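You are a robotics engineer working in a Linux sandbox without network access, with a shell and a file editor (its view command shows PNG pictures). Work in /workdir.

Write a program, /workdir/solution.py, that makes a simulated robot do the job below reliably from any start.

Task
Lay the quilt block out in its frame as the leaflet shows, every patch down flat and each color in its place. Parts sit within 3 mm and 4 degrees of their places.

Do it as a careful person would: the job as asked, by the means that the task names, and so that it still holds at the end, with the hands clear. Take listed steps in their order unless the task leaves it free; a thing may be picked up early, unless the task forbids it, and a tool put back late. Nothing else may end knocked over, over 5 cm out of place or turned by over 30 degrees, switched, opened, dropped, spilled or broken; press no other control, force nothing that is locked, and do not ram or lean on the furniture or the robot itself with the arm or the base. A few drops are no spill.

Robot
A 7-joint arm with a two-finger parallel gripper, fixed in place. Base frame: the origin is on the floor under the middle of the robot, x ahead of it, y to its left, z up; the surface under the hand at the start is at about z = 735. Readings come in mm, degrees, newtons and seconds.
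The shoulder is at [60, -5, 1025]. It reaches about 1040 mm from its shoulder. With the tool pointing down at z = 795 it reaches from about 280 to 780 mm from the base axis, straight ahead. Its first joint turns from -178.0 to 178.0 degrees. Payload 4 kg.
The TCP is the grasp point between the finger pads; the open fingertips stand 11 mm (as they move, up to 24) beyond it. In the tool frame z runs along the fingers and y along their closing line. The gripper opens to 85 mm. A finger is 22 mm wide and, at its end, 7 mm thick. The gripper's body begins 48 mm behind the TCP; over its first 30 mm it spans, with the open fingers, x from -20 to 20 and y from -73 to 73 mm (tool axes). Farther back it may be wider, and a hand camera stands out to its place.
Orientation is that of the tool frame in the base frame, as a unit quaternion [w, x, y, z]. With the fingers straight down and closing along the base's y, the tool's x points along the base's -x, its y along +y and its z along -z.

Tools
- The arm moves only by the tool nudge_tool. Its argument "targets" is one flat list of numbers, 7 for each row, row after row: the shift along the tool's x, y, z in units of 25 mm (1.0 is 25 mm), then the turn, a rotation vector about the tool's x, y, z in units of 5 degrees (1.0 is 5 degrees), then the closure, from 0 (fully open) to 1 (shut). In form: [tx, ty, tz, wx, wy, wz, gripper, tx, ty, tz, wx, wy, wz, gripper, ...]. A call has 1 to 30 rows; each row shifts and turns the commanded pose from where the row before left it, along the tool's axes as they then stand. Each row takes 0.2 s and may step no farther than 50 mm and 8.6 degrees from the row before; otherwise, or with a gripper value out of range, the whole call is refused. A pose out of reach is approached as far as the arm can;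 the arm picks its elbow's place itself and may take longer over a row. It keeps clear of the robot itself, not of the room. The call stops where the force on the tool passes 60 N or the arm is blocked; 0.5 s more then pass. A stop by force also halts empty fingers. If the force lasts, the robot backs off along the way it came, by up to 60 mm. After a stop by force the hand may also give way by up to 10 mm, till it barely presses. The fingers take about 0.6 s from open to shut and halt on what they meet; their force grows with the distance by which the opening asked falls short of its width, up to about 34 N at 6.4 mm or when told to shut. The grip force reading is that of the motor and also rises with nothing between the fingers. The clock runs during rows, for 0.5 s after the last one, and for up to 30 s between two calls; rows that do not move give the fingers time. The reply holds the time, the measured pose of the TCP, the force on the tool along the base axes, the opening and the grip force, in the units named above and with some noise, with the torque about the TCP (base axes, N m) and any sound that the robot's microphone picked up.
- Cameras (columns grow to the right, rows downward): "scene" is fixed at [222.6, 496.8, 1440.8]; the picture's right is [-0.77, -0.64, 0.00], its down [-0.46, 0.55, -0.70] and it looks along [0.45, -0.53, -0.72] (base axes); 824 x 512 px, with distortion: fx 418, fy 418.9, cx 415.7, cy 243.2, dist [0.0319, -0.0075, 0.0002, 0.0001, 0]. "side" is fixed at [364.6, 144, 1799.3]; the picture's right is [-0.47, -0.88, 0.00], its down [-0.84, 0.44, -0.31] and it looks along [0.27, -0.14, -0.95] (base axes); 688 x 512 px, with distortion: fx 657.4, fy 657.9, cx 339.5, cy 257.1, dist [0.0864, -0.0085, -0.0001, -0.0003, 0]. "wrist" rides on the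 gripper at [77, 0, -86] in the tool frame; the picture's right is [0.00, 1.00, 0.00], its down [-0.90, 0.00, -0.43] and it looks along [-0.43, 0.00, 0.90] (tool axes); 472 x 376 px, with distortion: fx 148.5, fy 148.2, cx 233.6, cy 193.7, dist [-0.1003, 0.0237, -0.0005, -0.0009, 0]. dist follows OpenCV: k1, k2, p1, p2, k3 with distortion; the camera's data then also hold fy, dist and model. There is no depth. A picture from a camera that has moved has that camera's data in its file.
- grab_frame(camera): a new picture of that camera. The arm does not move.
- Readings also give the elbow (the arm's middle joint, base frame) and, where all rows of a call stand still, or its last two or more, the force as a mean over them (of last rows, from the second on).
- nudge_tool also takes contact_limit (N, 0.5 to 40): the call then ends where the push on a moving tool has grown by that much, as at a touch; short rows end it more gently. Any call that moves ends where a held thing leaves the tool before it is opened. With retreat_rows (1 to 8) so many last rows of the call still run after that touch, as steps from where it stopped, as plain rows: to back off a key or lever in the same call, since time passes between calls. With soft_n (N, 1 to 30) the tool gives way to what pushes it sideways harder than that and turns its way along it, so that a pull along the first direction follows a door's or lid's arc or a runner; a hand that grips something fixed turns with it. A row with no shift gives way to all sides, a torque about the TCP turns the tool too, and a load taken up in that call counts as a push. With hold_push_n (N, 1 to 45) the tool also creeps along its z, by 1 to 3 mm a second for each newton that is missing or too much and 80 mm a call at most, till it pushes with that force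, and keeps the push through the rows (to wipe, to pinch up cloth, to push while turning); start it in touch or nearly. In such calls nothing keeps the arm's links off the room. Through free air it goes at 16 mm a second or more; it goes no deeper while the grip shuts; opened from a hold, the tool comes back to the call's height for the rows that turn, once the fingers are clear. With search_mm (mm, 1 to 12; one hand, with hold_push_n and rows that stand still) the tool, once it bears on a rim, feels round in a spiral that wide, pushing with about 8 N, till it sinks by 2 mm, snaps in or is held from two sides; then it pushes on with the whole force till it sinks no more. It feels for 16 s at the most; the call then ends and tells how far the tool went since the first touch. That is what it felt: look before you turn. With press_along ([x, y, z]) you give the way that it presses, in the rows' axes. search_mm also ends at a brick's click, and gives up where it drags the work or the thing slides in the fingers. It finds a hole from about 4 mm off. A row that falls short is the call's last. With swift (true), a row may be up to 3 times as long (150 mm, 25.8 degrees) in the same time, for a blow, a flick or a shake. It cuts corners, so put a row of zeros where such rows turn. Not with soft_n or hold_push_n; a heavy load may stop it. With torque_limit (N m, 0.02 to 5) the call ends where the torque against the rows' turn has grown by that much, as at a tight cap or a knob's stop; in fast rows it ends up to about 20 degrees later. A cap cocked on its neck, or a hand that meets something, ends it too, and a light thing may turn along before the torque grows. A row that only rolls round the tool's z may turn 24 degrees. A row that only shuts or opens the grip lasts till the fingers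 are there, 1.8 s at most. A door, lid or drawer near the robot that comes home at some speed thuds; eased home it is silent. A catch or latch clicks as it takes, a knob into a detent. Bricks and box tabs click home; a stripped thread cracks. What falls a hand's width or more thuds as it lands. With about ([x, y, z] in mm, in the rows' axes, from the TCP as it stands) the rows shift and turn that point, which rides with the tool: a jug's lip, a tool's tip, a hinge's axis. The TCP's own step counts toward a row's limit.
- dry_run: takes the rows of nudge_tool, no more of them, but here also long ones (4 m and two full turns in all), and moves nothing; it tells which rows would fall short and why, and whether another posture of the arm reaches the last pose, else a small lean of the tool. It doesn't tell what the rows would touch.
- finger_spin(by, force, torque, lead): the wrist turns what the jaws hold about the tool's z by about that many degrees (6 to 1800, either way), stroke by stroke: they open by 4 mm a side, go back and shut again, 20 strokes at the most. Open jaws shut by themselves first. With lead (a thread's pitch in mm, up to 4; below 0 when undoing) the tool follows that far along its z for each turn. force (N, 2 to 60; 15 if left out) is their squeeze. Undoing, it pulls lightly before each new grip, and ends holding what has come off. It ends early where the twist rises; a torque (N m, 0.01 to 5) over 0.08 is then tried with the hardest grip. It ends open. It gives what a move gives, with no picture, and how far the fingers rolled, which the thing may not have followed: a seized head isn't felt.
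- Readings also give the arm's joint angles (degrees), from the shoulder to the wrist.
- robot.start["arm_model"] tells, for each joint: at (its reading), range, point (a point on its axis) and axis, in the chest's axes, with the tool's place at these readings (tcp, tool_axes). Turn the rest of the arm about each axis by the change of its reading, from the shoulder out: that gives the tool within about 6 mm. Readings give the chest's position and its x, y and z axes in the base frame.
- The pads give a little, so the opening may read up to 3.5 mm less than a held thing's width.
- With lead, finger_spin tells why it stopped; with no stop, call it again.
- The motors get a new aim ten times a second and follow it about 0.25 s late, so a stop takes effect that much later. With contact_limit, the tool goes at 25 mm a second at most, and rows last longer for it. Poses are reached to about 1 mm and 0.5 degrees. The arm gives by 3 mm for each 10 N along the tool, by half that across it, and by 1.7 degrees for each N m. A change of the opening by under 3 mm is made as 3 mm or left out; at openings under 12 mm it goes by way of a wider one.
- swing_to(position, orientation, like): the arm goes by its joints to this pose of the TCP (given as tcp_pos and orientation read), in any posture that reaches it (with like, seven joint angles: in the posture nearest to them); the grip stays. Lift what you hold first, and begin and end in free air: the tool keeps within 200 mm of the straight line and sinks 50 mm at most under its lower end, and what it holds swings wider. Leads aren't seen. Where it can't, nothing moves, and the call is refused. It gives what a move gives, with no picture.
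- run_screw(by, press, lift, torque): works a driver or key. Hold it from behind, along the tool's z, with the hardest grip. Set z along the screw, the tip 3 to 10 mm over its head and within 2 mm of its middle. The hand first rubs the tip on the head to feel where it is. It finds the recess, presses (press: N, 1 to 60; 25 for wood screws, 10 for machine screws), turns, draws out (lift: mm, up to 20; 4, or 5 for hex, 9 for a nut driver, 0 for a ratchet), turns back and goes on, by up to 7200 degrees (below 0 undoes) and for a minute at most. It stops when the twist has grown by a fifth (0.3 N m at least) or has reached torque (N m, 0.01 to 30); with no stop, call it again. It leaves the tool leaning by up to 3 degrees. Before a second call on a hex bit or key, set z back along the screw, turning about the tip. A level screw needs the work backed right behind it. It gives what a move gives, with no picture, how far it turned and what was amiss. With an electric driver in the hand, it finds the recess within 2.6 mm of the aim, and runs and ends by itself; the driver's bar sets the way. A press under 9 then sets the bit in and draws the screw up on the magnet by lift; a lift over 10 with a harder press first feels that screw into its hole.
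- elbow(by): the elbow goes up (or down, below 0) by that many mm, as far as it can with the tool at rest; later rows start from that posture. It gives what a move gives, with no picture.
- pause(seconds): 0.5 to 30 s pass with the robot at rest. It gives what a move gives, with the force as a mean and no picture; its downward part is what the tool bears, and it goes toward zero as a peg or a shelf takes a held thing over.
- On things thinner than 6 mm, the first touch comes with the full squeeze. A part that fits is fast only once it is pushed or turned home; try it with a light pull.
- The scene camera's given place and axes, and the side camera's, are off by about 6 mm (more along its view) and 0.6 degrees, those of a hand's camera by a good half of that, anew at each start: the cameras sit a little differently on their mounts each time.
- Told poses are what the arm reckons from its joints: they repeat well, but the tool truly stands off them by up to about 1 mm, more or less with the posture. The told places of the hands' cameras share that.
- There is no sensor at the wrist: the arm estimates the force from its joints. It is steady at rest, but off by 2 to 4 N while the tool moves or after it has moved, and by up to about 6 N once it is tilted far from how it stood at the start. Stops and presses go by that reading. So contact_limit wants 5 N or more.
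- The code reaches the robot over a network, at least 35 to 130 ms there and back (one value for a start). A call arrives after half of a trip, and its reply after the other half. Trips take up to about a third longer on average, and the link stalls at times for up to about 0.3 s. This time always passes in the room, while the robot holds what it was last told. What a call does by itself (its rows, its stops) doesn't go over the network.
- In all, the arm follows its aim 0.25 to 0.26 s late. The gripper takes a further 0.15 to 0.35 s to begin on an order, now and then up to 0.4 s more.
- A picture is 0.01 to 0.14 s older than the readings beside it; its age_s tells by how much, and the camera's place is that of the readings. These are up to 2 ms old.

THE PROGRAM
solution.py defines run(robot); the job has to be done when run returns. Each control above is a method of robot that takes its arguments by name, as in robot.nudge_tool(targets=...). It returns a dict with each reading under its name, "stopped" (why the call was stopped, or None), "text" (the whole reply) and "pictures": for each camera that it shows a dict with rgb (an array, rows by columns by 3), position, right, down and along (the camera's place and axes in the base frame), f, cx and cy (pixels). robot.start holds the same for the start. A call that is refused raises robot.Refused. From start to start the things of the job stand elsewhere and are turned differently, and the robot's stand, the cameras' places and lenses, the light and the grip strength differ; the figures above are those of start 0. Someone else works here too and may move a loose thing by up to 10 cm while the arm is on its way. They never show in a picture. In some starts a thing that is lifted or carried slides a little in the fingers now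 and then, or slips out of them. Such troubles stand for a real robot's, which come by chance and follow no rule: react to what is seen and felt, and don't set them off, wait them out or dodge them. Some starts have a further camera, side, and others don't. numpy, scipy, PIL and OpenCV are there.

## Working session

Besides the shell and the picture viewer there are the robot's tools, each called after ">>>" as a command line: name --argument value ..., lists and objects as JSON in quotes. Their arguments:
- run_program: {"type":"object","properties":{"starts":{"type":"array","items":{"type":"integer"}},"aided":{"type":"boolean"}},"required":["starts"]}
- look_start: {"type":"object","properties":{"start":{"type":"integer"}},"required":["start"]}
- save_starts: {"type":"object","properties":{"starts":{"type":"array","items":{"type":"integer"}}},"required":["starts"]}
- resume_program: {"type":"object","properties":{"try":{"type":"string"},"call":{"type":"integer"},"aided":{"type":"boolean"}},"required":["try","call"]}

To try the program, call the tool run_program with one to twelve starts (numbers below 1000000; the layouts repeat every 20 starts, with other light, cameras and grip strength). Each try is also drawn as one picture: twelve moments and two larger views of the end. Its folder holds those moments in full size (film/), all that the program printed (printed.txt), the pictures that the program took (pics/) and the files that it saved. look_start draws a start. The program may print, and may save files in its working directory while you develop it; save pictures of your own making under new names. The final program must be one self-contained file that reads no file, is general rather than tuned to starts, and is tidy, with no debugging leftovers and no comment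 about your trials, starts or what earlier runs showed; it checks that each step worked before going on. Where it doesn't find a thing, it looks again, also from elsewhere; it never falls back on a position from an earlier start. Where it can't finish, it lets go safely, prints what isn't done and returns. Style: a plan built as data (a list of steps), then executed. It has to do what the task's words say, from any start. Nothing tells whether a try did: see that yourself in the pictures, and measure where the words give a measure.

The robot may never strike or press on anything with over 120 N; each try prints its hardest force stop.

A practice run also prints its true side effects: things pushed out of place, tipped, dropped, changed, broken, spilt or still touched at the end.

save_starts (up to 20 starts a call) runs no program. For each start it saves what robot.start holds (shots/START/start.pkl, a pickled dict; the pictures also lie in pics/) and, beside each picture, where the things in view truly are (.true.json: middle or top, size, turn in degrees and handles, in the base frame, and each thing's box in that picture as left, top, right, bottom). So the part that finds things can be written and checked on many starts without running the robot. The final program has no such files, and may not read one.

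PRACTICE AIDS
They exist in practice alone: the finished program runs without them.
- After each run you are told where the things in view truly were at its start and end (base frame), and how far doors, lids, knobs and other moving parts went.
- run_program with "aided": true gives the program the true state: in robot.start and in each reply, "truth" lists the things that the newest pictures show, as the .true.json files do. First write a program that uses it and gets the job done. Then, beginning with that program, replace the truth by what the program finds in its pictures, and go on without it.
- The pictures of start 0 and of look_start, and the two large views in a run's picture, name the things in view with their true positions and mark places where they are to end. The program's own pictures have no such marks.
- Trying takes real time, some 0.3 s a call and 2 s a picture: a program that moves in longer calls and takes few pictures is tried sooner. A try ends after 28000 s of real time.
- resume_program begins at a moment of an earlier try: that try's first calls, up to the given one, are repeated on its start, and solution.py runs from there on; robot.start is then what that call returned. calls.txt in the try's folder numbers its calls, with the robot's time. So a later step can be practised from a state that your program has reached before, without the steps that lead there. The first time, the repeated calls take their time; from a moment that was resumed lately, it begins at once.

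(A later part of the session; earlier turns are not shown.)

```bash
cd /workdir/dev; cat p3_find.py p4_arm.py
```

```text
# ---------------------------------------------------------------- finding things

TABLE = 735.0                                           # rough height of the work top
WORK_AREA = (330.0, 880.0, -560.0, 560.0)               # x and y range of the search
HUES = {"navy": (98, 40, 0.15, 9), "teal": (185, 45, 0.18, 9),         # hue and its spread,
        "pink": (24, 38, 0.25, 9), "yellow": (-80, 19, 0.42, 9),        # least and most strength
        "wood": (-51, 24, 0.16, 0.9)}
Kind = namedtuple("Kind", "shape colour")


class TopView:
    """A view redrawn as the level plane z seen from above; rows run along x, columns along y."""

    def __init__(self, view, z, area, step):
        x, y = np.meshgrid(np.arange(area[0], area[1], step), np.arange(area[2], area[3], step), indexing="ij")
        self.step, self.points = step, at_height(np.stack([x, y], -1), z)
        slant = np.linalg.norm(self.points[..., :2] - view.eye[:2], axis=-1) / (view.eye[2] - z)
        self.seen = (view.sees(self.points, 3.0) & (slant < 1.6)).astype(np.float32)
        self.rgb = cv2.GaussianBlur(view.sample(view.project(self.points)), (0, 0), 0.7)

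    def stencil(self, outline, yaw, radius):
        half = int(radius / self.step) + 1
        mask = np.zeros((2 * half + 1,) * 2, np.uint8)
        points = (outline @ pose(yaw=yaw)[:2, :2].T / self.step + half)[:, ::-1]
        cv2.fillPoly(mask, [(points * 16).round().astype(np.int32)], 1, shift=4)
        return mask

    def mean(self, values, stencil, weights):
        """The weighted mean of the values under the stencil at every place, and its weight."""
        kernel = stencil.astype(np.float32) / stencil.sum()
        total, share = [cv2.filter2D(v, -1, kernel, borderType=cv2.BORDER_CONSTANT)
                        for v in (values * weights, weights)]
        return total / np.maximum(share, 0.05), share


def likeness(rgb, colour):
    """How much each pixel is of that colour; about 1 more on it than on the grey mat."""
    r, g, b = np.moveaxis(np.log(rgb + 8), -1, 0)
    strength = np.hypot(r - g, b - g)
    if colour == "cream":
        plain = np.clip((0.32 - strength) / 0.1, 0, 1)
        return plain * (0.6 * np.clip((r - b - 0.02) / 0.14, 0, 1) + 0.5 * np.clip(g - np.median(g), -0.3, 1.2))
    hue, width, least, most = HUES[colour]
    off = np.abs(wrap(np.degrees(np.arctan2(b - g, r - g)) - hue))
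    return (np.clip((width - off) / (0.3 * width), 0, 1)
            * np.clip(np.minimum(strength - least, most - strength) / 0.12, 0, 1))


def grey_balance(view, points):
    """Gains that make the picture grey at most of these points."""
    colours = view.sample(view.project(points))[view.sees(points)] + 1
    gains = np.median(colours.mean(1, keepdims=True) / colours, axis=0)
    return gains / gains.mean()


def find_frame(view, floors):
    """The best match for the wooden rim, tried at these floor heights, and its score."""
    square = np.array([(1, 1), (-1, 1), (-1, -1), (1, -1)])
    best, score = None, 0.0
    for z in floors:
        top = TopView(view, z + RIM, WORK_AREA, 4.0)
        wood = likeness(top.rgb, "wood")
        for yaw in range(-45, 45, 3):
            a, b, c, d = [top.stencil(square * half, yaw, 1.42 * (OUTER + 10))
                          for half in (WALL - 12, WALL, OUTER, OUTER + 10)]
            (rim, share), (beside, _) = [top.mean(wood, s, top.seen) for s in (c - b, d - c + b - a)]
            match = (rim - beside) * np.clip(share / 0.7, 0, 1)
            if match.max() > score:
                score = match.max()
                best = pose(*top.points.reshape(-1, 3)[match.argmax(), :2], z, yaw)
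    return best, score


def find_knobs(view, z, area, step, known):
    """For each place in the area, how much the level z looks like the top of an unknown knob."""
    top = TopView(view, z, area, step)
    wood = likeness(top.rgb, "wood") * ~view.hidden_by(top.points, known, 0)
    disc, inner, outer = [top.stencil(unit(KNOB_EDGE[..., :2].reshape(-1, 2)) * r, 0, 20) for r in (3, 14, 19)]
    return top.mean(wood, disc, top.seen)[0] - 2.5 * top.mean(wood, outer - inner, top.seen)[0]


def find_patches(view, kind, z, area, known=(), slack=5.0, step=2.5):
    """(score, pose) of all that looks like such a patch with its top at about height z.

    The known patches are left out; a knob has to show within slack of where it belongs."""
    shape = SHAPES[kind.shape]
    top = TopView(view, z, area, step)
    like = likeness(top.rgb, kind.colour)
    weights = top.seen * ~view.hidden_by(top.points, known, 0)
    if (like * weights).sum() * step ** 2 < 300:
        return []
    weights *= 1 - 0.9 * likeness(top.rgb, "wood") * (1 - np.clip(like, 0, 1))
    yaws = np.arange(0, shape.period, 6)
    grow = cv2.getStructuringElement(cv2.MORPH_ELLIPSE, (2 * round(7 / step) + 1,) * 2)
    scores = []
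    for yaw in yaws:
        inside = top.stencil(shape.outline, yaw, shape.radius + 10)
        ring = cv2.dilate(inside, grow) - inside
        (own, share), (beside, _) = top.mean(like, inside, weights), top.mean(like, ring, weights)
        scores.append((own - beside) * np.clip(share / 0.7, 0, 1))
    knobs = maximum_filter(find_knobs(view, z + KNOB_HEIGHT, area, step, known), 2 * round(slack / step) + 1)
    best, turn = np.max(scores, axis=0) * np.clip(0.4 + 1.5 * knobs, 0.4, 1), np.argmax(scores, axis=0)
    peaks = np.argwhere((best > 0.22) & (best == maximum_filter(best, round(40 / step))))
    found = [(best[i, j], pose(*top.points[i, j], yaws[turn[i, j]])) for i, j in peaks]
    return sorted(found, key=lambda item: -item[0])


# ---------------------------------------------------------------- the arm

DOWN = np.diag([-1.0, 1.0, -1.0, 1.0])
FULL_OPENING, READY_OPENING = 85.0, 25.0
TOUCH = 6.0                                             # newtons


class Setback(Exception):
    """A step did not work out, and may be tried again."""


def tool_pose(x, y, z, yaw, lean=0.0):
    """Fingers down; at yaw 180 the camera is on the far side, and a lean below 0 raises it."""
    return pose(x, y, z, yaw) @ turned([0, -lean, 0]) @ DOWN


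def heading_of(T):
    return np.degrees(np.arctan2(-T[..., 0, 1], T[..., 1, 1]))


def raised(T, by):
    return shifted(T, [0, 0, by])


class Arm:
    """Moves the tool between poses, and keeps track of the pose that it was last told."""

    def __init__(self, robot):
        self.robot = robot
        self.read(robot.start)
        self.aim, self.closure = self.pose, 1 - min(self.width, FULL_OPENING) / FULL_OPENING
        model = robot.start["arm_model"]
        joints = np.array(model["point"], float)
        self.shoulder = np.array(robot.start["chest position"]) + [joints[1][0], 0, joints[1][2]]
        self.stretch = np.linalg.norm(joints[3] - joints[1]) + np.linalg.norm(joints[5] - joints[3]) - 16
        self.hand = np.linalg.norm(model["tcp"] - joints[5])

    def read(self, reply):
        w, x, y, z = reply["orientation"]
        self.pose = pose(*reply["tcp_pos"])
        self.pose[:3, :3] = Rotation.from_quat([x, y, z, w]).as_matrix()
        self.width, self.roll = reply["width"], reply["joint angles"][-1]

    def bearing(self, points):
        return np.degrees(np.arctan2(points[..., 1] - self.shoulder[1], points[..., 0] - self.shoulder[0]))

    def twist(self, T):
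        """About how far the last joint stands from the middle of its range at these poses."""
        return wrap(heading_of(T) - self.bearing(T[..., :3, 3]) - 180)

    def overreach(self, T):
        wrist = T[..., :3, 3] - self.hand * T[..., :3, 2]
        return np.linalg.norm(wrist - self.shoulder, axis=-1) - self.stretch

    def path(self, target, step):
        """Poses from the aim to the target, turning the way that the last joint allows."""
        start = self.aim
        yaw = self.bearing(start[:3, 3]) + 180 + self.roll + wrap(self.twist(start) - self.roll)
        end_yaw = self.bearing(target[:3, 3]) + 180 + self.twist(target)
        upright = pose(yaw=-yaw) @ start
        lean = difference(pose(yaw=-end_yaw) @ target, upright)[3:]
        shift = target[:3, 3] - start[:3, 3]
        rows = max(np.linalg.norm(shift) / step, (abs(end_yaw - yaw) + np.linalg.norm(lean)) / 8.0, 0.01)
        speeds = np.ones(int(np.ceil(rows))) if rows < 2 else np.r_[0.5, np.ones(int(np.ceil(rows)) - 1), 0.5]
        for share in np.cumsum(speeds) / speeds.sum():
            T = pose(yaw=yaw + share * (end_yaw - yaw)) @ turned(share * lean) @ upright
            T[:3, 3] = start[:3, 3] + share * shift
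            yield T

    def send(self, poses, **options):
        """Runs through the poses and tells why it was stopped, if it was."""
        for first in range(0, len(poses), 30):
            rows = []
            for T in poses[first:first + 30]:
                change = difference(np.linalg.inv(self.aim) @ T, np.eye(4))
                rows += [*(change[:3] / 25), *(change[3:] / 5), self.closure]
                self.aim = T
            reply = self.robot.nudge_tool(targets=[float(v) for v in rows], **options)
            self.read(reply)
            if reply["stopped"]:
                return reply["stopped"]
        return None

    def move(self, *targets, step=40.0):
        """Moves through free air, pausing at each target, and comes to rest at the last."""
        start, poses = self.aim, []
        for target in targets:
            poses += [*self.path(target, step), target]
            self.aim = target
        self.aim = start
        stopped = self.send(poses + [target])
        error = difference(self.pose, target)
        if stopped or np.abs(error).max() > 4:
            self.aim = self.pose
            raise Setback(stopped or "the arm fell short of a pose")
        self.aim = shifted(target, 0.25 * error[:3], 0.25 * error[3:])

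    def settle(self, target):
        """Works off what the arm misses the target by, which is up to a millimetre."""
        for _ in range(4):
            error = difference(self.pose, target)
            print('      settle', error)  # DEV
            if np.linalg.norm(error[:2]) < 0.25 and abs(error[2]) < 0.6 and abs(error[5]) < 0.25:
                break
            self.aim = shifted(target, 0.7 * error[:3], 0.7 * error[3:])
            stopped = self.send([target] * 2)
            if stopped:
                raise Setback(stopped)

    def feel(self, target, step):
        """Moves straight to the target until it touches something; tells whether it did."""
        start = self.aim
        stopped = self.send(list(self.path(target, step)), contact_limit=TOUCH)
        if stopped:
            way = unit(target[:3, 3] - start[:3, 3])
            self.aim = shifted(target, way * (way @ (self.pose[:3, 3] - target[:3, 3])))
            if "force" not in stopped:
                raise Setback(stopped)
        return bool(stopped)

    def fingers(self, opening):
        self.closure = 1 - opening / FULL_OPENING
        self.send([self.aim])

    def holds_knob(self):
        return self.closure == 1 and abs(self.width - 2 * KNOB_RADIUS) < 4


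# ---------------------------------------------------------------- planning a patch's move

TIP_GAP, HALF_GRIP = 3.5, 7.0                           # fingertips over the patch; half their hold
CRUISE = 50.0                                           # from a grip on the mat up to free air
Grasp = namedtuple("Grasp", "cost grip goal")

GRASP_YAWS, GRASP_LEANS = np.array([(yaw, lean) for yaw in range(0, 360, 5) for lean in range(-28, 29, 4)]).T
GRASPS = np.array([tool_pose(0, 0, TIP_GAP + HALF_GRIP + FINGER_HALF_WIDTH * abs(np.sin(np.radians(lean))), yaw, lean)
                   @ pose(z=HALF_GRIP - FINGER_REACH) for yaw, lean in zip(GRASP_YAWS, GRASP_LEANS)])


def finger_room(tools, obstacles):
    """How near the open fingers come to the obstacles, rows of x, y, z and radius."""
    near = obstacles[np.linalg.norm(obstacles[:, :2] - tools[0, :2, 3], axis=1) < 70]
    local = (near[None, :, :3] - tools[:, None, :3, 3]) @ tools[:, :3, :3]
    aside = np.maximum(np.abs(local[..., :2]) - [FINGER_HALF_WIDTH, READY_OPENING / 2 + FINGER_THICK + 3], 0)
    room = np.linalg.norm(aside, axis=-1) - near[:, 3]
    return np.where(local[..., 2] < FINGER_REACH + 1, room, 99.0).min(1, initial=99.0)


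def awkwardness(arm, patch, obstacles):
    """For every grasp of the patch at this pose, how ill it suits the arm and the fingers."""
    tools = patch @ GRASPS
    beyond = np.maximum(arm.overreach(tools), arm.overreach(pose(z=CRUISE) @ tools))
    twist, room = np.abs(arm.twist(tools)), finger_room(tools, obstacles)
    forward, sideways = np.degrees(np.arcsin(tools[:, 2, :2].T))
    return (np.where(beyond > 0, 100 + beyond, 0) + (np.maximum(twist - 110, 0) / 28) ** 2 + 30 * (twist > 170)
            + 0.4 * np.maximum(4 - room, 0) ** 2 + 40 * (room < 1)
            + np.maximum(0.075 * forward, -0.15 * forward) + (sideways / 8) ** 2)


def plan_grasp(arm, shape, start, goals, obstacles):
    """The best way to hold the patch both at the start and at one of these like goals."""
    cost = awkwardness(arm, start, obstacles)
    if shape.name in ("arch", "curve"):                 # shutting along its length centres it
        cost += np.minimum((wrap(GRASP_YAWS, 180) / 10) ** 2, 8)
    options = []
    for goal in goals:
        total = cost + awkwardness(arm, goal, obstacles)
        total += np.abs(arm.twist(start @ GRASPS) - arm.twist(goal @ GRASPS)) / 200
        options.append(Grasp(total.min(), np.linalg.inv(GRASPS[total.argmin()]), goal))
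    return min(options, key=lambda option: option.cost)


class Room:
    """The free room in the frame between the patches laid so far, in the frame's own axes."""
    STEP, HALF = 0.2, 130.0

    def __init__(self, patches):
        free = np.zeros((round(2 * self.HALF / self.STEP),) * 2, np.uint8)
        walls = WALL * np.array([(1, 1), (-1, 1), (-1, -1), (1, -1)])
        for outline, value in [(walls, 1)] + [(apply(T, at_height(s.outline, 0))[:, :2], 0) for s, T in patches]:
            cv2.fillPoly(free, [((outline[:, ::-1] + self.HALF) / self.STEP * 16).astype(np.int32)], value, shift=4)
        inside, outside = [cv2.distanceTransform(m, cv2.DIST_L2, 5) for m in (free, 1 - free)]
        self.distance = (inside - outside) * self.STEP

    def clearance(self, shape, T, shifts=np.zeros(2)):
        points = apply(T, at_height(shape.outline, 0))[:, :2] + shifts[..., None, :]
        cells = np.clip(((points + self.HALF) / self.STEP).round().astype(int), 0, len(self.distance) - 1)
        return self.distance[cells[..., 0], cells[..., 1]].min(-1)

    def entry(self, shape, goal):
        """Where near its goal the patch can be lowered with the most room all round."""
        grid = np.arange(-5, 5.1, 0.25)
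        shifts = np.stack(np.meshgrid(grid, grid), -1).reshape(-1, 2)
        room = np.minimum(self.clearance(shape, goal, shifts), 3.5)
        outward = np.append(unit(shape.outward), 0) @ goal[:3, :3].T
        ahead = np.minimum(self.clearance(shape, goal, shifts + 2.0 * outward[:2]), 1.5)
        return shifted(goal, [*shifts[np.argmax(room + 0.5 * ahead - 0.08 * np.linalg.norm(shifts, axis=1))], 0])
```

```bash
cd /workdir/dev; cat p5_job.py
```

```text
# ---------------------------------------------------------------- the leaflet

Slot = namedtuple("Slot", "name kind quarter")
CORNERS, SIDES = ("far left", "near left", "near right", "far right"), ("far", "left", "near", "right")

LEAFLET = [                                             # its steps 2 to 6; its top is the far side
    ("corner square", CORNERS, ("teal", "pink", "teal", "pink")),
    ("arch", SIDES, ("navy",) * 4),
    ("curve", SIDES, ("cream",) * 4),
    ("triangle", CORNERS, ("pink", "teal", "pink", "teal")),
    ("large square", ("middle",), ("yellow",)),
]
STAGES = [[Slot(f"{place} {colour} {shape}", Kind(shape, colour), quarter)
           for quarter, (place, colour) in enumerate(zip(places, colours))] for shape, places, colours in LEAFLET]
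SLOTS = [slot for stage in STAGES for slot in stage]
SPREAD = {"corner square": 0.9, "arch": 0.8, "curve": 0.9, "triangle": 0.85, "large square": 0.0}
TOLERANCE, TURN_TOLERANCE = 3.0, 4.0


def place_of(slot, spread=0.0):
    """A patch's pose in the frame; spread moves it outward, into the play along the rim."""
    shape = SHAPES[slot.kind.shape]
    return pose(yaw=90 * slot.quarter) @ pose(*(shape.knob + spread * shape.outward), THICK)


def goal_of(slot):
    """Where a patch is put: a little outward, which leaves room for those that follow."""
    return place_of(slot, SPREAD[slot.kind.shape])


def offset(shape, T, ref):
    """The level distance and the turn between two poses of a patch."""
    return np.linalg.norm(T[:2, 3] - ref[:2, 3]), abs(wrap(yaw_of(T) - yaw_of(ref), shape.period))


def rise(shape, T):
    """How far the highest point of a patch at this pose in the frame is over where it should be."""
    return apply(T, at_height(shape.outline, 0))[:, 2].max() - THICK


def level(T, z):
    return pose(T[0, 3], T[1, 3], z, yaw_of(T))


def in_place(slot, T, margin=0.0):
    distance, angle = offset(SHAPES[slot.kind.shape], T, place_of(slot))
    return distance < TOLERANCE - margin and angle < TURN_TOLERANCE - margin


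def crowding(slot, T):
    """How far a patch at this pose in the frame reaches beyond its goal into others' room."""
    shape, goal = SHAPES[slot.kind.shape], goal_of(slot)
    points = shape.pieces[:, ::8].reshape(-1, 3)
    normals = np.cross(unit(shape.pieces[:, -1] - shape.pieces[:, 0]), [0, 0, 1]).repeat(2, axis=0)
    relative = np.linalg.inv(goal) @ T
    moved = apply(relative @ pose(yaw=wrap(yaw_of(relative), shape.period) - yaw_of(relative)), points) - points
    return (moved * normals).sum(1)[normals[:, :2] @ shape.outward < 0.1].max() * shape.outward.any()


# ---------------------------------------------------------------- the job

Patch = namedtuple("Patch", "kind pose")
Hold = namedtuple("Hold", "grip goal home lifted")      # its pose in the hand and in the frame to be
LOOK_HEIGHT = 168.0                                     # of the camera over the mat
LYING = (6, 6, 0.3, 0.1, 0.1, 6)                        # how far a fit may leave its prior
LOOSE = (6, 6, 6, 6, 6, 6)


def around(point, half):
    return point[0] - half, point[0] + half, point[1] - half, point[1] + half


def fit_askew(views, shape, rough, others):
    """Fits a patch that may lie higher than its rough pose, or tilted."""
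    tilts = [(0, 0, 0), (20, 0, 0), (-20, 0, 0), (0, 20, 0), (0, -20, 0)]
    starts = [shifted(rough @ turned(tilt), [0, 0, up]) for up in range(-18, 28, 9) for tilt in tilts]
    return max((fit_patch(views, shape, T, (10, 10, 10, 15, 15, 12), (8, 5, 3, 2), others) for T in starts),
               key=lambda fit: fit.count * fit.share)


class Job:
    def __init__(self, robot):
        self.robot, self.arm = robot, Arm(robot)
        self.tool_in_camera = np.linalg.inv(camera_pose(robot.start["pictures"]["wrist"])) @ self.arm.pose
        self.mount, self.balance = np.zeros(9), np.ones(3)
        self.frame = pose(z=TABLE + 23)                 # the middle of its floor
        self.frame_lost = False
        self.loose = []                                 # patches still to lay
        self.laid = {}                                  # slot: pose in the frame
        self.held = None

    # ---- looking

    @property
    def mat(self):
        return self.frame[2, 3] - FLOOR

    def look(self):
        picture = self.robot.grab_frame(camera="wrist")["pictures"]["wrist"]
        return View(picture, self.tool_in_camera, self.arm.width, self.mount, self.balance)

    def look_down(self, point, height=LOOK_HEIGHT, turn=0.0):
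        """A picture from straight above the point, or from as near to that as the arm reaches."""
        camera = np.linalg.inv(self.tool_in_camera)[:3, 3]
        yaw = self.arm.bearing(np.asarray(point, float)) + 180 + turn
        tool = tool_pose(point[0], point[1], self.mat + height, yaw) @ pose(-camera[0], 0, -camera[2])
        while self.arm.overreach(tool) > 0:
            tool = shifted(tool, 5 * unit((self.arm.shoulder - tool[:3, 3]) * [1, 1, 0]))
        self.travel(tool)
        return self.look()

    def travel(self, target):
        """Goes to the target over the tops of all knobs."""
        here, safe = self.arm.aim, self.mat + THICK + TIP_GAP + FINGER_REACH + CRUISE
        first = [raised(here, safe - here[2, 3])] if here[2, 3] < safe - 8 else []
        self.arm.move(*first, target)

    def patches_laid(self, but=None):
        return [(SHAPES[slot.kind.shape], self.frame @ T) for slot, T in self.laid.items() if slot != but]

    def patches_known(self, but=None):
        return self.patches_laid() + [(SHAPES[p.kind.shape], p.pose) for p in self.loose if p is not but]

    def obstacles(self, but):
        """The rim and the knobs of all other patches, as rows of x, y, z and radius."""
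        rows = [[*apply(T, np.array([0, 0, z])), KNOB_RADIUS]
                for _, T in self.patches_known(but) for z in (KNOB_HEIGHT / 2, KNOB_HEIGHT)]
        rim = apply(self.frame, RIM_EDGE[:, ::4].reshape(-1, 3))
        return np.array(rows + [[*point, 0.0] for point in rim])

    def over_frame(self, T, margin=0.0):
        return np.abs((np.linalg.inv(self.frame) @ T)[:2, 3]).max() < OUTER + margin

    # ---- the frame

    def search_frame(self, floors):
        """Looks over the work area from ever new places until the frame is seen."""
        for point in [(640, 0), (640, 250), (640, -250), (480, 0), (480, 300), (480, -300), (760, 0)]:
            view = self.look_down(point, 320)
            view.image *= np.float32(grey_balance(view, TopView(view, self.mat, WORK_AREA, 10).points))
            found, score = find_frame(view, floors)
            if score > 0.45:
                self.frame = found
                fit = fit_frame(view, found, (10, 10, 0.3 + np.ptp(floors) / 6, 0.2, 0.2, 5), (6, 4, 2), self.patches_laid())
                if fit.count > 25:
                    return fit.pose
        raise Setback("the frame is not to be seen")

    def calibrate(self):
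        """Finds the frame and adjusts the camera's mount and colours to it."""
        self.arm.fingers(READY_OPENING)
        self.frame = self.search_frame(TABLE + np.arange(-22, 70, 15))
        x, y, z = self.frame[:3, 3]
        views = []
        for height, turn in ((130, 0), (60, 100), (45, 30), (60, -40), (50, -110)):
            self.travel(tool_pose(x, y, z + height, self.arm.bearing(self.frame[:3, 3]) + 180 + turn))
            views.append(self.look())
        mount, frame, share = calibrate(views, self.frame)
        if share < 0.85:
            raise Setback("the frame's seams are not clear in the pictures")
        self.balance = self.balance * grey_balance(views[0], apply(frame, RIM_EDGE * [1.25, 1.25, 0] - [0, 0, FLOOR]))
        self.mount, self.frame = mount, frame
        print('calibrated', mount.round(3), frame[:3, 3].round(2), difference(frame, pose())[3:].round(2), share, self.balance)  # DEV

    def feel_floor(self):
        """Touches the frame's floor: its height is the one thing that the camera cannot settle."""
        self.find_frame_again()
        x, y, z = self.frame[:3, 3]
        above = tool_pose(x, y, z + FINGER_REACH + 12, self.arm.bearing(self.frame[:3, 3]) + 180)
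        self.arm.fingers(2 * KNOB_RADIUS + 2)
        self.travel(raised(above, 35))
        self.track_frame(self.look())
        self.arm.move(above)
        touched = self.arm.feel(raised(above, -22), 1.5)
        change = self.arm.pose[2, 3] - FINGER_REACH - z
        self.arm.move(raised(above, 30))
        self.arm.fingers(READY_OPENING)
        if not touched or abs(change) > 8:
            raise Setback("the frame's floor is not where it was seen")
        self.frame = raised(self.frame, change)
        self.mount[:3] -= change * self.tool_in_camera[:3, 2]
        print('floor', change, self.frame[2, 3], self.mount[:3])  # DEV

    def find_frame_again(self):
        if self.frame_lost:
            self.frame = level(self.search_frame([self.frame[2, 3]]), self.frame[2, 3])
            self.track_frame(self.look_down(self.frame[:2, 3], 200), slack=4)
            self.frame_lost = False

    def track_frame(self, view, others=(), slack=1):
        """The frame's pose as this view has it, which takes out the arm's error there."""
        sigma = (0.6 * slack, 0.6 * slack, 0.4, 0.1, 0.1, 0.3 * slack)
        fit = fit_frame(view, self.frame, sigma, (4 + slack, 2), self.patches_laid() + list(others))
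        print('    frame', difference(fit.pose, self.frame).round(2), round(fit.share, 2), fit.count, fit.expected)  # DEV
        if fit.share < 0.5 and fit.expected >= 6:
            self.frame_lost = True
            raise Setback("the frame is not where it was")
        change = difference(fit.pose, self.frame)
        self.frame = shifted(self.frame, change[:3] * [1, 1, 0], change[3:] * [0, 0, 1])
        return fit.pose

    # ---- finding patches

    def missing(self):
        """The kinds of patch that are still needed but whose places are not known."""
        return Counter(s.kind for s in SLOTS if s not in self.laid) - Counter(p.kind for p in self.loose)

    def accept(self, seen):
        """Takes the best of these (quality, patch) sightings for the patches that are missing."""
        for _, patch in sorted(seen, key=lambda item: -item[0]):
            apart = all(np.linalg.norm(patch.pose[:2, 3] - T[:2, 3]) > 18 for _, T in self.patches_known())
            if apart and patch.kind in self.missing():
                self.loose.append(patch)

    def spot_on_mat(self, view, kind):
        for score, T in find_patches(view, kind, self.mat + THICK, around(view.eye, 260))[:10]:
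            if not self.over_frame(T, 8):
                fit = fit_patch([view], SHAPES[kind.shape], T, LYING, (4, 2))
                if score > 0.4 and fit.share > 0.75 and fit.count >= 7:
                    yield score + fit.share, Patch(kind, fit.pose)

    def spot_astray(self, view, kind):
        """Sightings of a patch that may lie in the frame or on other things."""
        for up in (4, FLOOR + 4):
            found = find_patches(view, kind, self.mat + THICK + up, around(view.eye, 220), self.patches_known(), 12)
            for score, T in found[:4]:
                print('      astray', kind, up, score, T[:3, 3], yaw_of(T))  # DEV
                if (up > FLOOR) == self.over_frame(T, 8):
                    yield score - np.linalg.norm(T[:2, 3] - view.eye[:2]) / 2000, Patch(kind, T)

    def survey(self):
        """Finds the patches that are still to be laid, looking from more places while any is missing."""
        self.loose, views, seen = [], [], []
        kinds = list(self.missing())
        spots = [(15, 290), (15, -290), (15, 0), (-130, -330), (-130, 0), (-130, 330), (110, 400), (110, -400)]
        if self.arm.aim[1, 3] < self.frame[1, 3]:
            spots = [(x, -y) for x, y in spots]
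        for spot in spots:
            views.append(self.look_down(self.frame[:2, 3] + spot, 260))
            seen += [sighting for kind in kinds for sighting in self.spot_on_mat(views[-1], kind)]
            self.loose = []
            self.accept(seen)
            if self.missing() and len(views) in (3, 6, 8):
                least = 0.4 if len(views) == 3 else 0.25
                self.accept([sighting for kind in self.missing() for view in views
                             for sighting in self.spot_astray(view, kind) if sighting[0] > least])
            if not self.missing():
                break
        for k, T in sorted(self.loose, key=lambda i: i[0]): print('  loose', ' '.join(k), T[:3, 3].round(1), round(yaw_of(T), 1))  # DEV

    def lies_near_goal(self, slot, T):
        """Whether a patch at this pose lies flat in the frame, a short slide from its goal."""
        shape, here = SHAPES[slot.kind.shape], np.linalg.inv(self.frame) @ T
        distance, angle = offset(shape, here, goal_of(slot))
        return distance < 6 and angle < 6 and abs(rise(shape, here)) < 2

    def plan_move(self, slot, patch, T):
        shape = SHAPES[slot.kind.shape]
        goals = [self.frame @ goal_of(slot) @ pose(yaw=spin) for spin in range(0, 360, shape.period)]
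        if self.lies_near_goal(slot, T):
            goals = [min(goals, key=lambda goal: abs(wrap(yaw_of(goal) - yaw_of(T))))]
        return plan_grasp(self.arm, shape, T, goals, self.obstacles(patch))

    def choose(self, slot):
        """The patch for this slot: one that has strayed, else what suits all slots of its kind best."""
        if slot.kind in self.missing():
            self.survey()
        patches = [patch for patch in self.loose if patch.kind == slot.kind]
        slots = [s for s in SLOTS if s.kind == slot.kind and s not in self.laid]
        if not patches:
            raise Setback("no such patch is to be seen")
        strays = [patch for patch in patches if patch.pose[2, 3] > self.mat + THICK + 2]
        if strays:
            return min(strays, key=lambda patch: np.linalg.norm((patch.pose - self.frame @ goal_of(slot))[:2, 3]))
        costs = np.array([[self.plan_move(s, patch, patch.pose).cost for patch in patches] for s in slots])
        costs[slots.index(slot)] -= 1000
        rows, columns = linear_sum_assignment(costs)
        return patches[columns[list(rows).index(slots.index(slot))]]

    def examine(self, slot, patch):
        """Looks at a patch from above and from the grasping side. Gives its pose and the grasp."""
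        shape, others, z = SHAPES[slot.kind.shape], self.patches_known(patch), patch.pose[2, 3]
        views = [self.look_down(patch.pose[:2, 3], z - THICK - self.mat + LOOK_HEIGHT)]
        found = find_patches(views[0], slot.kind, z, around(patch.pose[:2, 3], 100), others, 12)
        found = [T for _, T in found if np.linalg.norm(T[:2, 3] - patch.pose[:2, 3]) < 25]
        if not found:
            raise Setback("the patch is no longer where it was")
        rough = fit_patch(views, shape, found[0], LYING, (4, 2), others).pose
        grasp = self.plan_move(slot, patch, rough)
        self.travel(raised(rough @ np.linalg.inv(grasp.grip), CRUISE))
        views.append(self.look())
        fit = fit_patch(views, shape, rough, LOOSE, (5, 3, 2), others)
        print('  examine', fit.pose[:3, 3], round(tilt_of(fit.pose), 1), round(fit.share, 2), fit.count)  # DEV
        if fit.share < 0.7:
            fit = fit_askew(views, shape, rough, others)
            print('  askew', fit.pose[:3, 3], round(tilt_of(fit.pose), 1), round(fit.share, 2), fit.count)  # DEV
        if min(fit_patch([view], shape, fit.pose, (0.3,) * 6, (2,), others).share for view in views) < 0.4:
            raise Setback("the patch has moved")
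        T = fit.pose
        for ground in (self.mat, self.frame[2, 3]):
            if abs(T[2, 3] - THICK - ground) < 2 and tilt_of(T) < 6:
                T = fit_patch(views, shape, level(T, ground + THICK), LYING, (3, 2), others).pose
        if np.abs(difference(T, rough)).max() > 2:
            grasp = self.plan_move(slot, patch, T)
        print('  grasp', round(grasp.cost, 1), 'lean', round(tilt_of(grasp.grip)), 'twist', self.arm.twist(self.arm.aim).round(), 'at', T[:3, 3], 'from above', difference(T, rough))  # DEV
        return T, grasp

    # ---- moving a patch

    def take(self, T, grasp, slot):
        """Grips the patch at that pose by its knob, and lifts it unless it only has to slide."""
        tool, goal = T @ np.linalg.inv(grasp.grip), np.linalg.inv(self.frame) @ grasp.goal
        above = shifted(tool, 24 * T[:3, 2])
        self.arm.move(*([raised(above, CRUISE - 24)] if tilt_of(T) > 1 else []), above)
        if self.arm.feel(tool, 4.0):
            raise Setback("the fingers met something on their way down")
        self.arm.fingers(0)
        print('  width', self.arm.width, difference(self.arm.pose, tool))  # DEV
        if not self.arm.holds_knob():
            raise Setback("the fingers did not find the knob")
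        grip = np.linalg.inv(self.arm.pose) @ T
        grip[1, 3] = 0.0
        self.held = Hold(grip, goal, T, not self.lies_near_goal(slot, T))

    def track_held(self, view, shape):
        """The patch's pose in the hand. The view is poor, so it counts in full only after a slip."""
        prior, heading = view.tool @ self.held.grip, heading_of(view.tool)
        free = fit_patch([view], shape, prior, (4, 0.7, 4, 1, 5, 8), (7, 4, 2), knob=False, heading=heading)
        firm = fit_patch([view], shape, prior, (1, 0.5, 0.3, 0.2, 0.3, 2), (3, 2), knob=False, heading=heading)
        change, slip = difference(firm.pose, prior), difference(free.pose, prior)
        ax = np.kron(np.eye(2), pose(yaw=-heading)[:3, :3])  # DEV
        print('    held firm', ax @ change, round(firm.share, 2), firm.count, 'free', ax @ slip, round(free.share, 2))  # DEV
        if max(firm.share, free.share) < 0.5:
            return None
        if free.share > firm.share + 0.15 or (free.share >= firm.share and abs(slip[2]) > 2.5):
            self.held = self.held._replace(grip=np.linalg.inv(view.tool) @ free.pose)
            print('    SLIP')  # DEV
        elif np.linalg.norm(change[:2]) > 1.2 or abs(change[5]) * shape.radius > 60:
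            self.held = self.held._replace(grip=np.linalg.inv(view.tool) @ firm.pose)
            print('    SHIFT')  # DEV
        else:
            return np.linalg.inv(view.tool) @ shifted(prior, change[:3] / 2, change[3:] / 2)
        return self.held.grip

    def sight_held(self, shape):
        """Looks at the frame and the held patch. Gives the frame's pose and the patch's in the hand."""
        view = self.look()
        grip = self.track_held(view, shape)
        if grip is None:
            self.put_back()
            raise Setback("the patch has shifted in the fingers")
        return self.track_frame(view, [(shape, view.tool @ grip)]), grip

    def lower(self, slot):
        """Carries the held patch to free room beside its goal and lowers it until it bears."""
        shape = SHAPES[slot.kind.shape]
        room = Room([(SHAPES[s.kind.shape], T) for s, T in self.laid.items()])
        entry = room.entry(shape, goal_of(slot)) @ np.linalg.inv(goal_of(slot)) @ self.held.goal
        self.travel(raised(self.frame @ entry @ np.linalg.inv(self.held.grip), CRUISE - FLOOR))
        frame, grip = self.sight_held(shape)
        for _ in range(3):
            tool = frame @ entry @ np.linalg.inv(grip)
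            self.arm.move(raised(tool, 10), step=12)
            self.arm.settle(raised(tool, 10))
            self.arm.feel(raised(tool, -2.5), 1.5)
            frame, grip = self.sight_held(shape)
            here = np.linalg.inv(frame) @ self.arm.pose @ grip
            print('  touch', 'entry', (entry - self.held.goal)[:2, 3], room.clearance(shape, entry).round(2), 'off', difference(here, entry), room.clearance(shape, here).round(2), 'arm', difference(self.arm.pose, tool))  # DEV
            if rise(shape, here) < 2.5:
                return frame, grip
            self.arm.move(raised(self.arm.aim, 8))
        self.put_back()
        raise Setback("the patch does not go down")

    def slide(self, slot, frame, grip):
        """Slides the held patch over the floor to its goal and lets go."""
        here, goal = self.arm.pose @ grip, frame @ self.held.goal
        tool = level(goal, 0) @ np.linalg.inv(level(here, 0)) @ self.arm.pose
        self.arm.move(raised(self.arm.pose, 1.2), raised(tool, 1.2), step=1.5)
        self.arm.settle(raised(tool, 1.0))
        self.arm.move(raised(self.arm.aim, -0.8))
        self.laid[slot] = level(np.linalg.inv(frame) @ self.arm.pose @ grip, THICK)
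        print('  slid', difference(self.laid[slot], self.held.goal))  # DEV
        self.release()

    def release(self):
        self.arm.fingers(READY_OPENING - 3)
        self.held = None
        self.arm.move(raised(self.arm.aim, CRUISE - FLOOR), step=15)
        self.arm.fingers(READY_OPENING)

    def put_back(self):
        """Sets the held patch down on free mat, as near as may be to where it came from."""
        home, middle = self.held.home, self.frame[:2, 3]
        taken = [(shape.radius, T[:2, 3]) for shape, T in self.patches_known()] + [(1.25 * OUTER, middle)]
        if self.over_frame(home, 8) or tilt_of(home) > 1:
            spots = [middle + (x, y) for x in range(-100, 61, 10) for y in range(-400, 401, 10)]
            spot = max(spots, key=lambda p: min(75, *(np.linalg.norm(p - q) - r for r, q in taken))
                       - 0.01 * np.linalg.norm(p - home[:2, 3]))
            home = pose(*spot, self.mat + THICK, yaw_of(self.arm.aim @ self.held.grip))
        tool = home @ np.linalg.inv(self.held.grip)
        self.travel(raised(tool, CRUISE))
        self.arm.move(raised(tool, 25))
        self.arm.feel(raised(tool, -4), 2.0)
        self.release()

    def check(self, slot):
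        """Measures the patch just laid from straight above."""
        shape, T = SHAPES[slot.kind.shape], self.laid[slot]
        aside = self.look()  # DEV
        view = self.look_down(apply(self.frame, T[:3, 3]), LOOK_HEIGHT + FLOOR)
        frame = self.track_frame(view)
        fit = fit_patch([view], shape, frame @ T, LYING, (5, 3, 2), self.patches_laid(slot))
        here = level(np.linalg.inv(frame) @ fit.pose, THICK)
        free = fit_patch([aside, view], shape, fit.pose, LOOSE, (3, 2), self.patches_laid(slot))  # DEV
        print('  check', difference(here, T), round(fit.share, 2), 'free', difference(free.pose, fit.pose), round(free.share, 2), 'OFF', np.round(offset(shape, here, place_of(slot)), 2), 'crowd', round(crowding(slot, here), 2))  # DEV
        self.laid[slot] = here
        if fit.share < 0.6:
            del self.laid[slot]
            raise Setback("the patch is not where it was put")

    def lay(self, slot):
        """Lays one patch, and corrects it while it crowds the others or is near its limits."""
        print(slot.name)  # DEV
        self.find_frame_again()
        for allowed in (0.0, 0.8, 1.1, 1.4):
            if slot in self.laid:
                if in_place(slot, self.laid[slot], 0.7) and (not allowed or crowding(slot, self.laid[slot]) < allowed):
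                    return
                self.loose.append(Patch(slot.kind, self.frame @ self.laid.pop(slot)))
            if not self.held:
                patch = self.choose(slot)
                self.loose = [other for other in self.loose if other is not patch]
                self.take(*self.examine(slot, patch), slot)
            self.slide(slot, *(self.lower(slot) if self.held.lifted else self.sight_held(SHAPES[slot.kind.shape])))
            self.check(slot)
        if not in_place(slot, self.laid[slot]):
            raise Setback("the patch does not stay in its place")

    def inspect(self):
        """Measures all laid patches from two sides; those that are off or not flat are struck off."""
        self.find_frame_again()
        views = [self.look_down(self.frame[:2, 3] + (-15, side * 65), 190, -side * 35) for side in (1, -1)]
        for view, seen in zip(views, [self.track_frame(view) for view in views]):
            view.anchor(seen, self.frame)
        faults = []
        for slot, T in self.laid.items():
            shape, others = SHAPES[slot.kind.shape], self.patches_laid(slot)
            flat = fit_patch(views, shape, self.frame @ T, LYING, (4, 2), others)
            free = fit_patch(views, shape, flat.pose, LOOSE, (4, 2), others)
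            here, freely = [np.linalg.inv(self.frame) @ fit.pose for fit in (flat, free)]
            print('  inspect %-30s' % slot.name, difference(here, T)[[0, 1, 5]], round(flat.share, 2), 'free', difference(freely, here), round(free.share, 2), 'rise %.2f' % rise(shape, freely), 'OFF', difference(here, place_of(slot))[:2], np.round(offset(shape, here, place_of(slot)), 2))  # DEV
            if flat.share < 0.5 or not in_place(slot, here) or (rise(shape, freely) > 3.5 and free.share > flat.share):
                faults.append(slot)
        for slot in faults:
            del self.laid[slot]
        if faults:
            raise Setback("not in place: " + ", ".join(slot.name for slot in faults))

    def clear(self):
        """Lets go of what the hand still holds and takes it clear of the work."""
        if self.held:
            self.put_back()
        self.travel(raised(self.arm.aim, max(0.0, self.mat + 160 - self.arm.aim[2, 3])))

    def recover(self):
        """After a setback: opens a hand that holds nothing, and takes it up into free air."""
        if not (self.held and self.arm.holds_knob()):
            self.held = None
            self.arm.fingers(READY_OPENING)
        elif not self.held.lifted:
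            self.release()


# ---------------------------------------------------------------- the plan

Step = namedtuple("Step", "name action arguments")
TRIES = 5


def make_plan():
    plan = [Step("find the frame", Job.calibrate, ()), Step("feel the frame's floor", Job.feel_floor, ()),
            Step("find the patches", Job.survey, ())]
    for stage in STAGES:
        plan += [Step(f"lay the {slot.name}", Job.lay, (slot,)) for slot in stage]
        plan.append(Step(f"inspect the block after each {stage[0].kind.shape} is laid", Job.inspect, ()))
    return plan


def execute(job, plan):
    """Runs the steps in order, going back to any patch that was struck off. Gives the steps left."""
    failures, index = Counter(), 0
    while index < len(plan) and failures[index] < TRIES:
        try:
            if failures:
                job.recover()
            plan[index].action(job, *plan[index].arguments)
            index += 1
        except (Setback, job.robot.Refused) as setback:
            print(f"Setback in '{plan[index].name}': {setback}")
            failures[index] += 1
            index = next((i for i, step in enumerate(plan[:index])
                          if step.action is Job.lay and step.arguments[0] not in job.laid), index)
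    return plan[index:]


def run(robot):
    job = Job(robot)
    left = execute(job, make_plan())
    for action in (job.recover, job.clear):
        try:
            action()
        except (Setback, robot.Refused) as setback:
            print(f"Setback in clearing the hand: {setback}")
    for step in left:
        print("Not done:", step.name)
    if not left:
        print("The quilt block is laid out.")
```

```bash
cd /workdir/dev; cat hook.py lib.py plot.py; ls /workdir /workdir/*/ | head -100
```

```text
# DEV hook
import pickle as _pk, time as _tm
np.set_printoptions(suppress=True, linewidth=220, precision=2)
_LOG = []
_look = Job.look
def _look2(self):
    import sys
    v = _look(self)
    f = sys._getframe(1); names = []
    while f and len(names) < 4: names.append(f.f_code.co_name); f = f.f_back
    _LOG.append(dict(pic=v.picture, width=self.arm.width, mount=self.mount.copy(), balance=self.balance.copy(), tic=self.tool_in_camera, frame=self.frame.copy(), laid={s.name: T for s, T in self.laid.items()}, who=names))
    print('    [pic %d]' % (len(_LOG) - 1), end='')
    return v
Job.look = _look2
_FITS = []
_fit_patch = fit_patch
def fit_patch(views, shape, prior, sigma, reaches, others=(), **options):
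    import sys
    fit = _fit_patch(views, shape, prior, sigma, reaches, others, **options)
    ids = [[i for i, e in enumerate(_LOG) if e['pic'] is v.picture][0] for v in views]
    _FITS.append(dict(ids=ids, shape=shape.name, prior=prior, sigma=sigma, reaches=reaches, others=[(s.name, T) for s, T in others], options=options, fit=tuple(fit), who=sys._getframe(1).f_code.co_name))
    return fit
_send = Arm.send
def _send2(self, poses, **options):
    r = _send(self, poses, **options)
    if r: print('    stopped:', r[:22] if 'as much as was asked' in r else r[:300], self.pose[:3, 3], self.width)
    return r
Arm.send = _send2
_run = run
def run(robot):
    t = _tm.process_time()
    try: _run(robot)
    finally:
        _pk.dump(dict(log=_LOG, fits=_FITS), open('log.pkl', 'wb')); print('cpu', _tm.process_time() - t)
import pickle,json,glob,os,sys,time
D=os.path.dirname(os.path.abspath(__file__))
for f in sorted(glob.glob(D+'/p[0-9]_*.py')): exec(compile(open(f).read(),f,'exec'))
from plot import plot,grid
np.set_printoptions(suppress=True,linewidth=200,precision=2)
TIC=None
def tool_in_cam():
    T=np.eye(4); a=np.array([-.4305,0,.9026]); T[:3,:3]=np.array([[0,1,0],np.cross(a,[0,1,0]),a]).T; T[:3,3]=[76.8,0,-86.2]; return np.linalg.inv(T)
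def draw(view,items,marks=(),k=3,box=None):
    im=cv2.resize(np.clip(view.image[:,:,::-1]*1.3,0,255).astype(np.uint8),None,fx=k,fy=k,interpolation=cv2.INTER_CUBIC)
    f=lambda uv:(((uv+.5)*k-.5)*16).astype(np.int32)
    for sh,T in items:
        cv2.polylines(im,[f(view.project(apply(T,at_height(sh.outline,0))))],True,(0,255,0),1,cv2.LINE_AA,4)
        a=np.linspace(0,6.283,24); cv2.polylines(im,[f(view.project(apply(T,at_height(np.c_[np.cos(a),np.sin(a)]*KNOB_RADIUS,KNOB_HEIGHT))))],True,(0,255,0),1,cv2.LINE_AA,4)
    for m in marks:
        for t in m.targets: cv2.circle(im,tuple(int(v) for v in f(t)),28,(0,0,255),-1,cv2.LINE_AA,4)
    if box: im=im[box[1]*k:box[3]*k,box[0]*k:box[2]*k]
    return im
class Run:
    def __init__(self,name):
        d=pickle.load(open(glob.glob(f'/workdir/runs/{name}*/log.pkl')[0],'rb')); self.log,self.fits=d['log'],d['fits']
    def view(self,i):
        e=self.log[i]; return View(e['pic'],e['tic'],e['width'],e['mount'],e['balance'])
    def fits_of(self,i,who=None):
        return [f for f in self.fits if i in f['ids'] and (who is None or f['who']==who)]
def crop(view,sh,T,half=55,k=4,items=None,marks=()):
    c=view.project(T[:3,3]).round().astype(int)
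    im=draw(view,[(sh,T)] if items is None else items,marks,k)
    im=cv2.copyMakeBorder(im,half*k,half*k,half*k,half*k,0)
    c=np.clip(c,0,[471,375])
    return im[c[1]*k:(c[1]+2*half)*k,c[0]*k:(c[0]+2*half)*k].copy()
import numpy as np, cv2
def plot(x,ys,title='',w=460,h=330,step=2,yr=(0,220)):
    im=np.full((h,w,3),255,np.uint8); X=lambda v:(v-x[0])/(x[-1]-x[0])*(w-1); Y=lambda v:h-15-(v-yr[0])/(yr[1]-yr[0])*(h-30)
    for t in np.arange(np.ceil(x[0]/step)*step,x[-1],step):
        cv2.line(im,(int(X(t)),0),(int(X(t)),h),(215,215,215)); cv2.putText(im,'%g'%t,(int(X(t))-8,h-3),0,.3,(0,0,0))
    for y,c in zip(ys,[(0,0,255),(0,160,0),(255,0,0),(0,0,0),(0,160,200)]):
        cv2.polylines(im,[(np.c_[X(x),Y(y)]*16).astype(np.int32)],False,c,1,cv2.LINE_AA,4)
    cv2.putText(im,title,(5,14),0,.45,(0,0,0)); cv2.rectangle(im,(0,0),(w-1,h-1),0); return im
def grid(ims,cols,out=None):
    ims=list(ims)
    while len(ims)%cols: ims.append(ims[0]*0)
    g=np.vstack([np.hstack(ims[i:i+cols]) for i in range(0,len(ims),cols)])
    if out: cv2.imwrite(out,g)
    return g
/workdir:
dev
pics
runs
shots
solution.py
start0
v

/workdir/dev/:
ba1.py
base.py
build.sh
e1.py
e2.py
geo.py
hook.py
lib.py
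mount0.npy
p1_model.py
p2_view.py
p3_find.py
p4_arm.py
p5_job.py
plot.py
show.py
t1.py
t10.py
t11.py
t12.py
t13.py
t14.py
t2.py
t3.py
t4.py
t5.py
t6.py
t7.py
t8.py
t9.py

/workdir/pics/:

/workdir/runs/:
002_start0
003_start0
004_start0
005_start0

/workdir/shots/:
0
1
2
3
4
5
6
7
8
9

/workdir/start0/:
pics

/workdir/v/:
a.png
b.png
c.png
```

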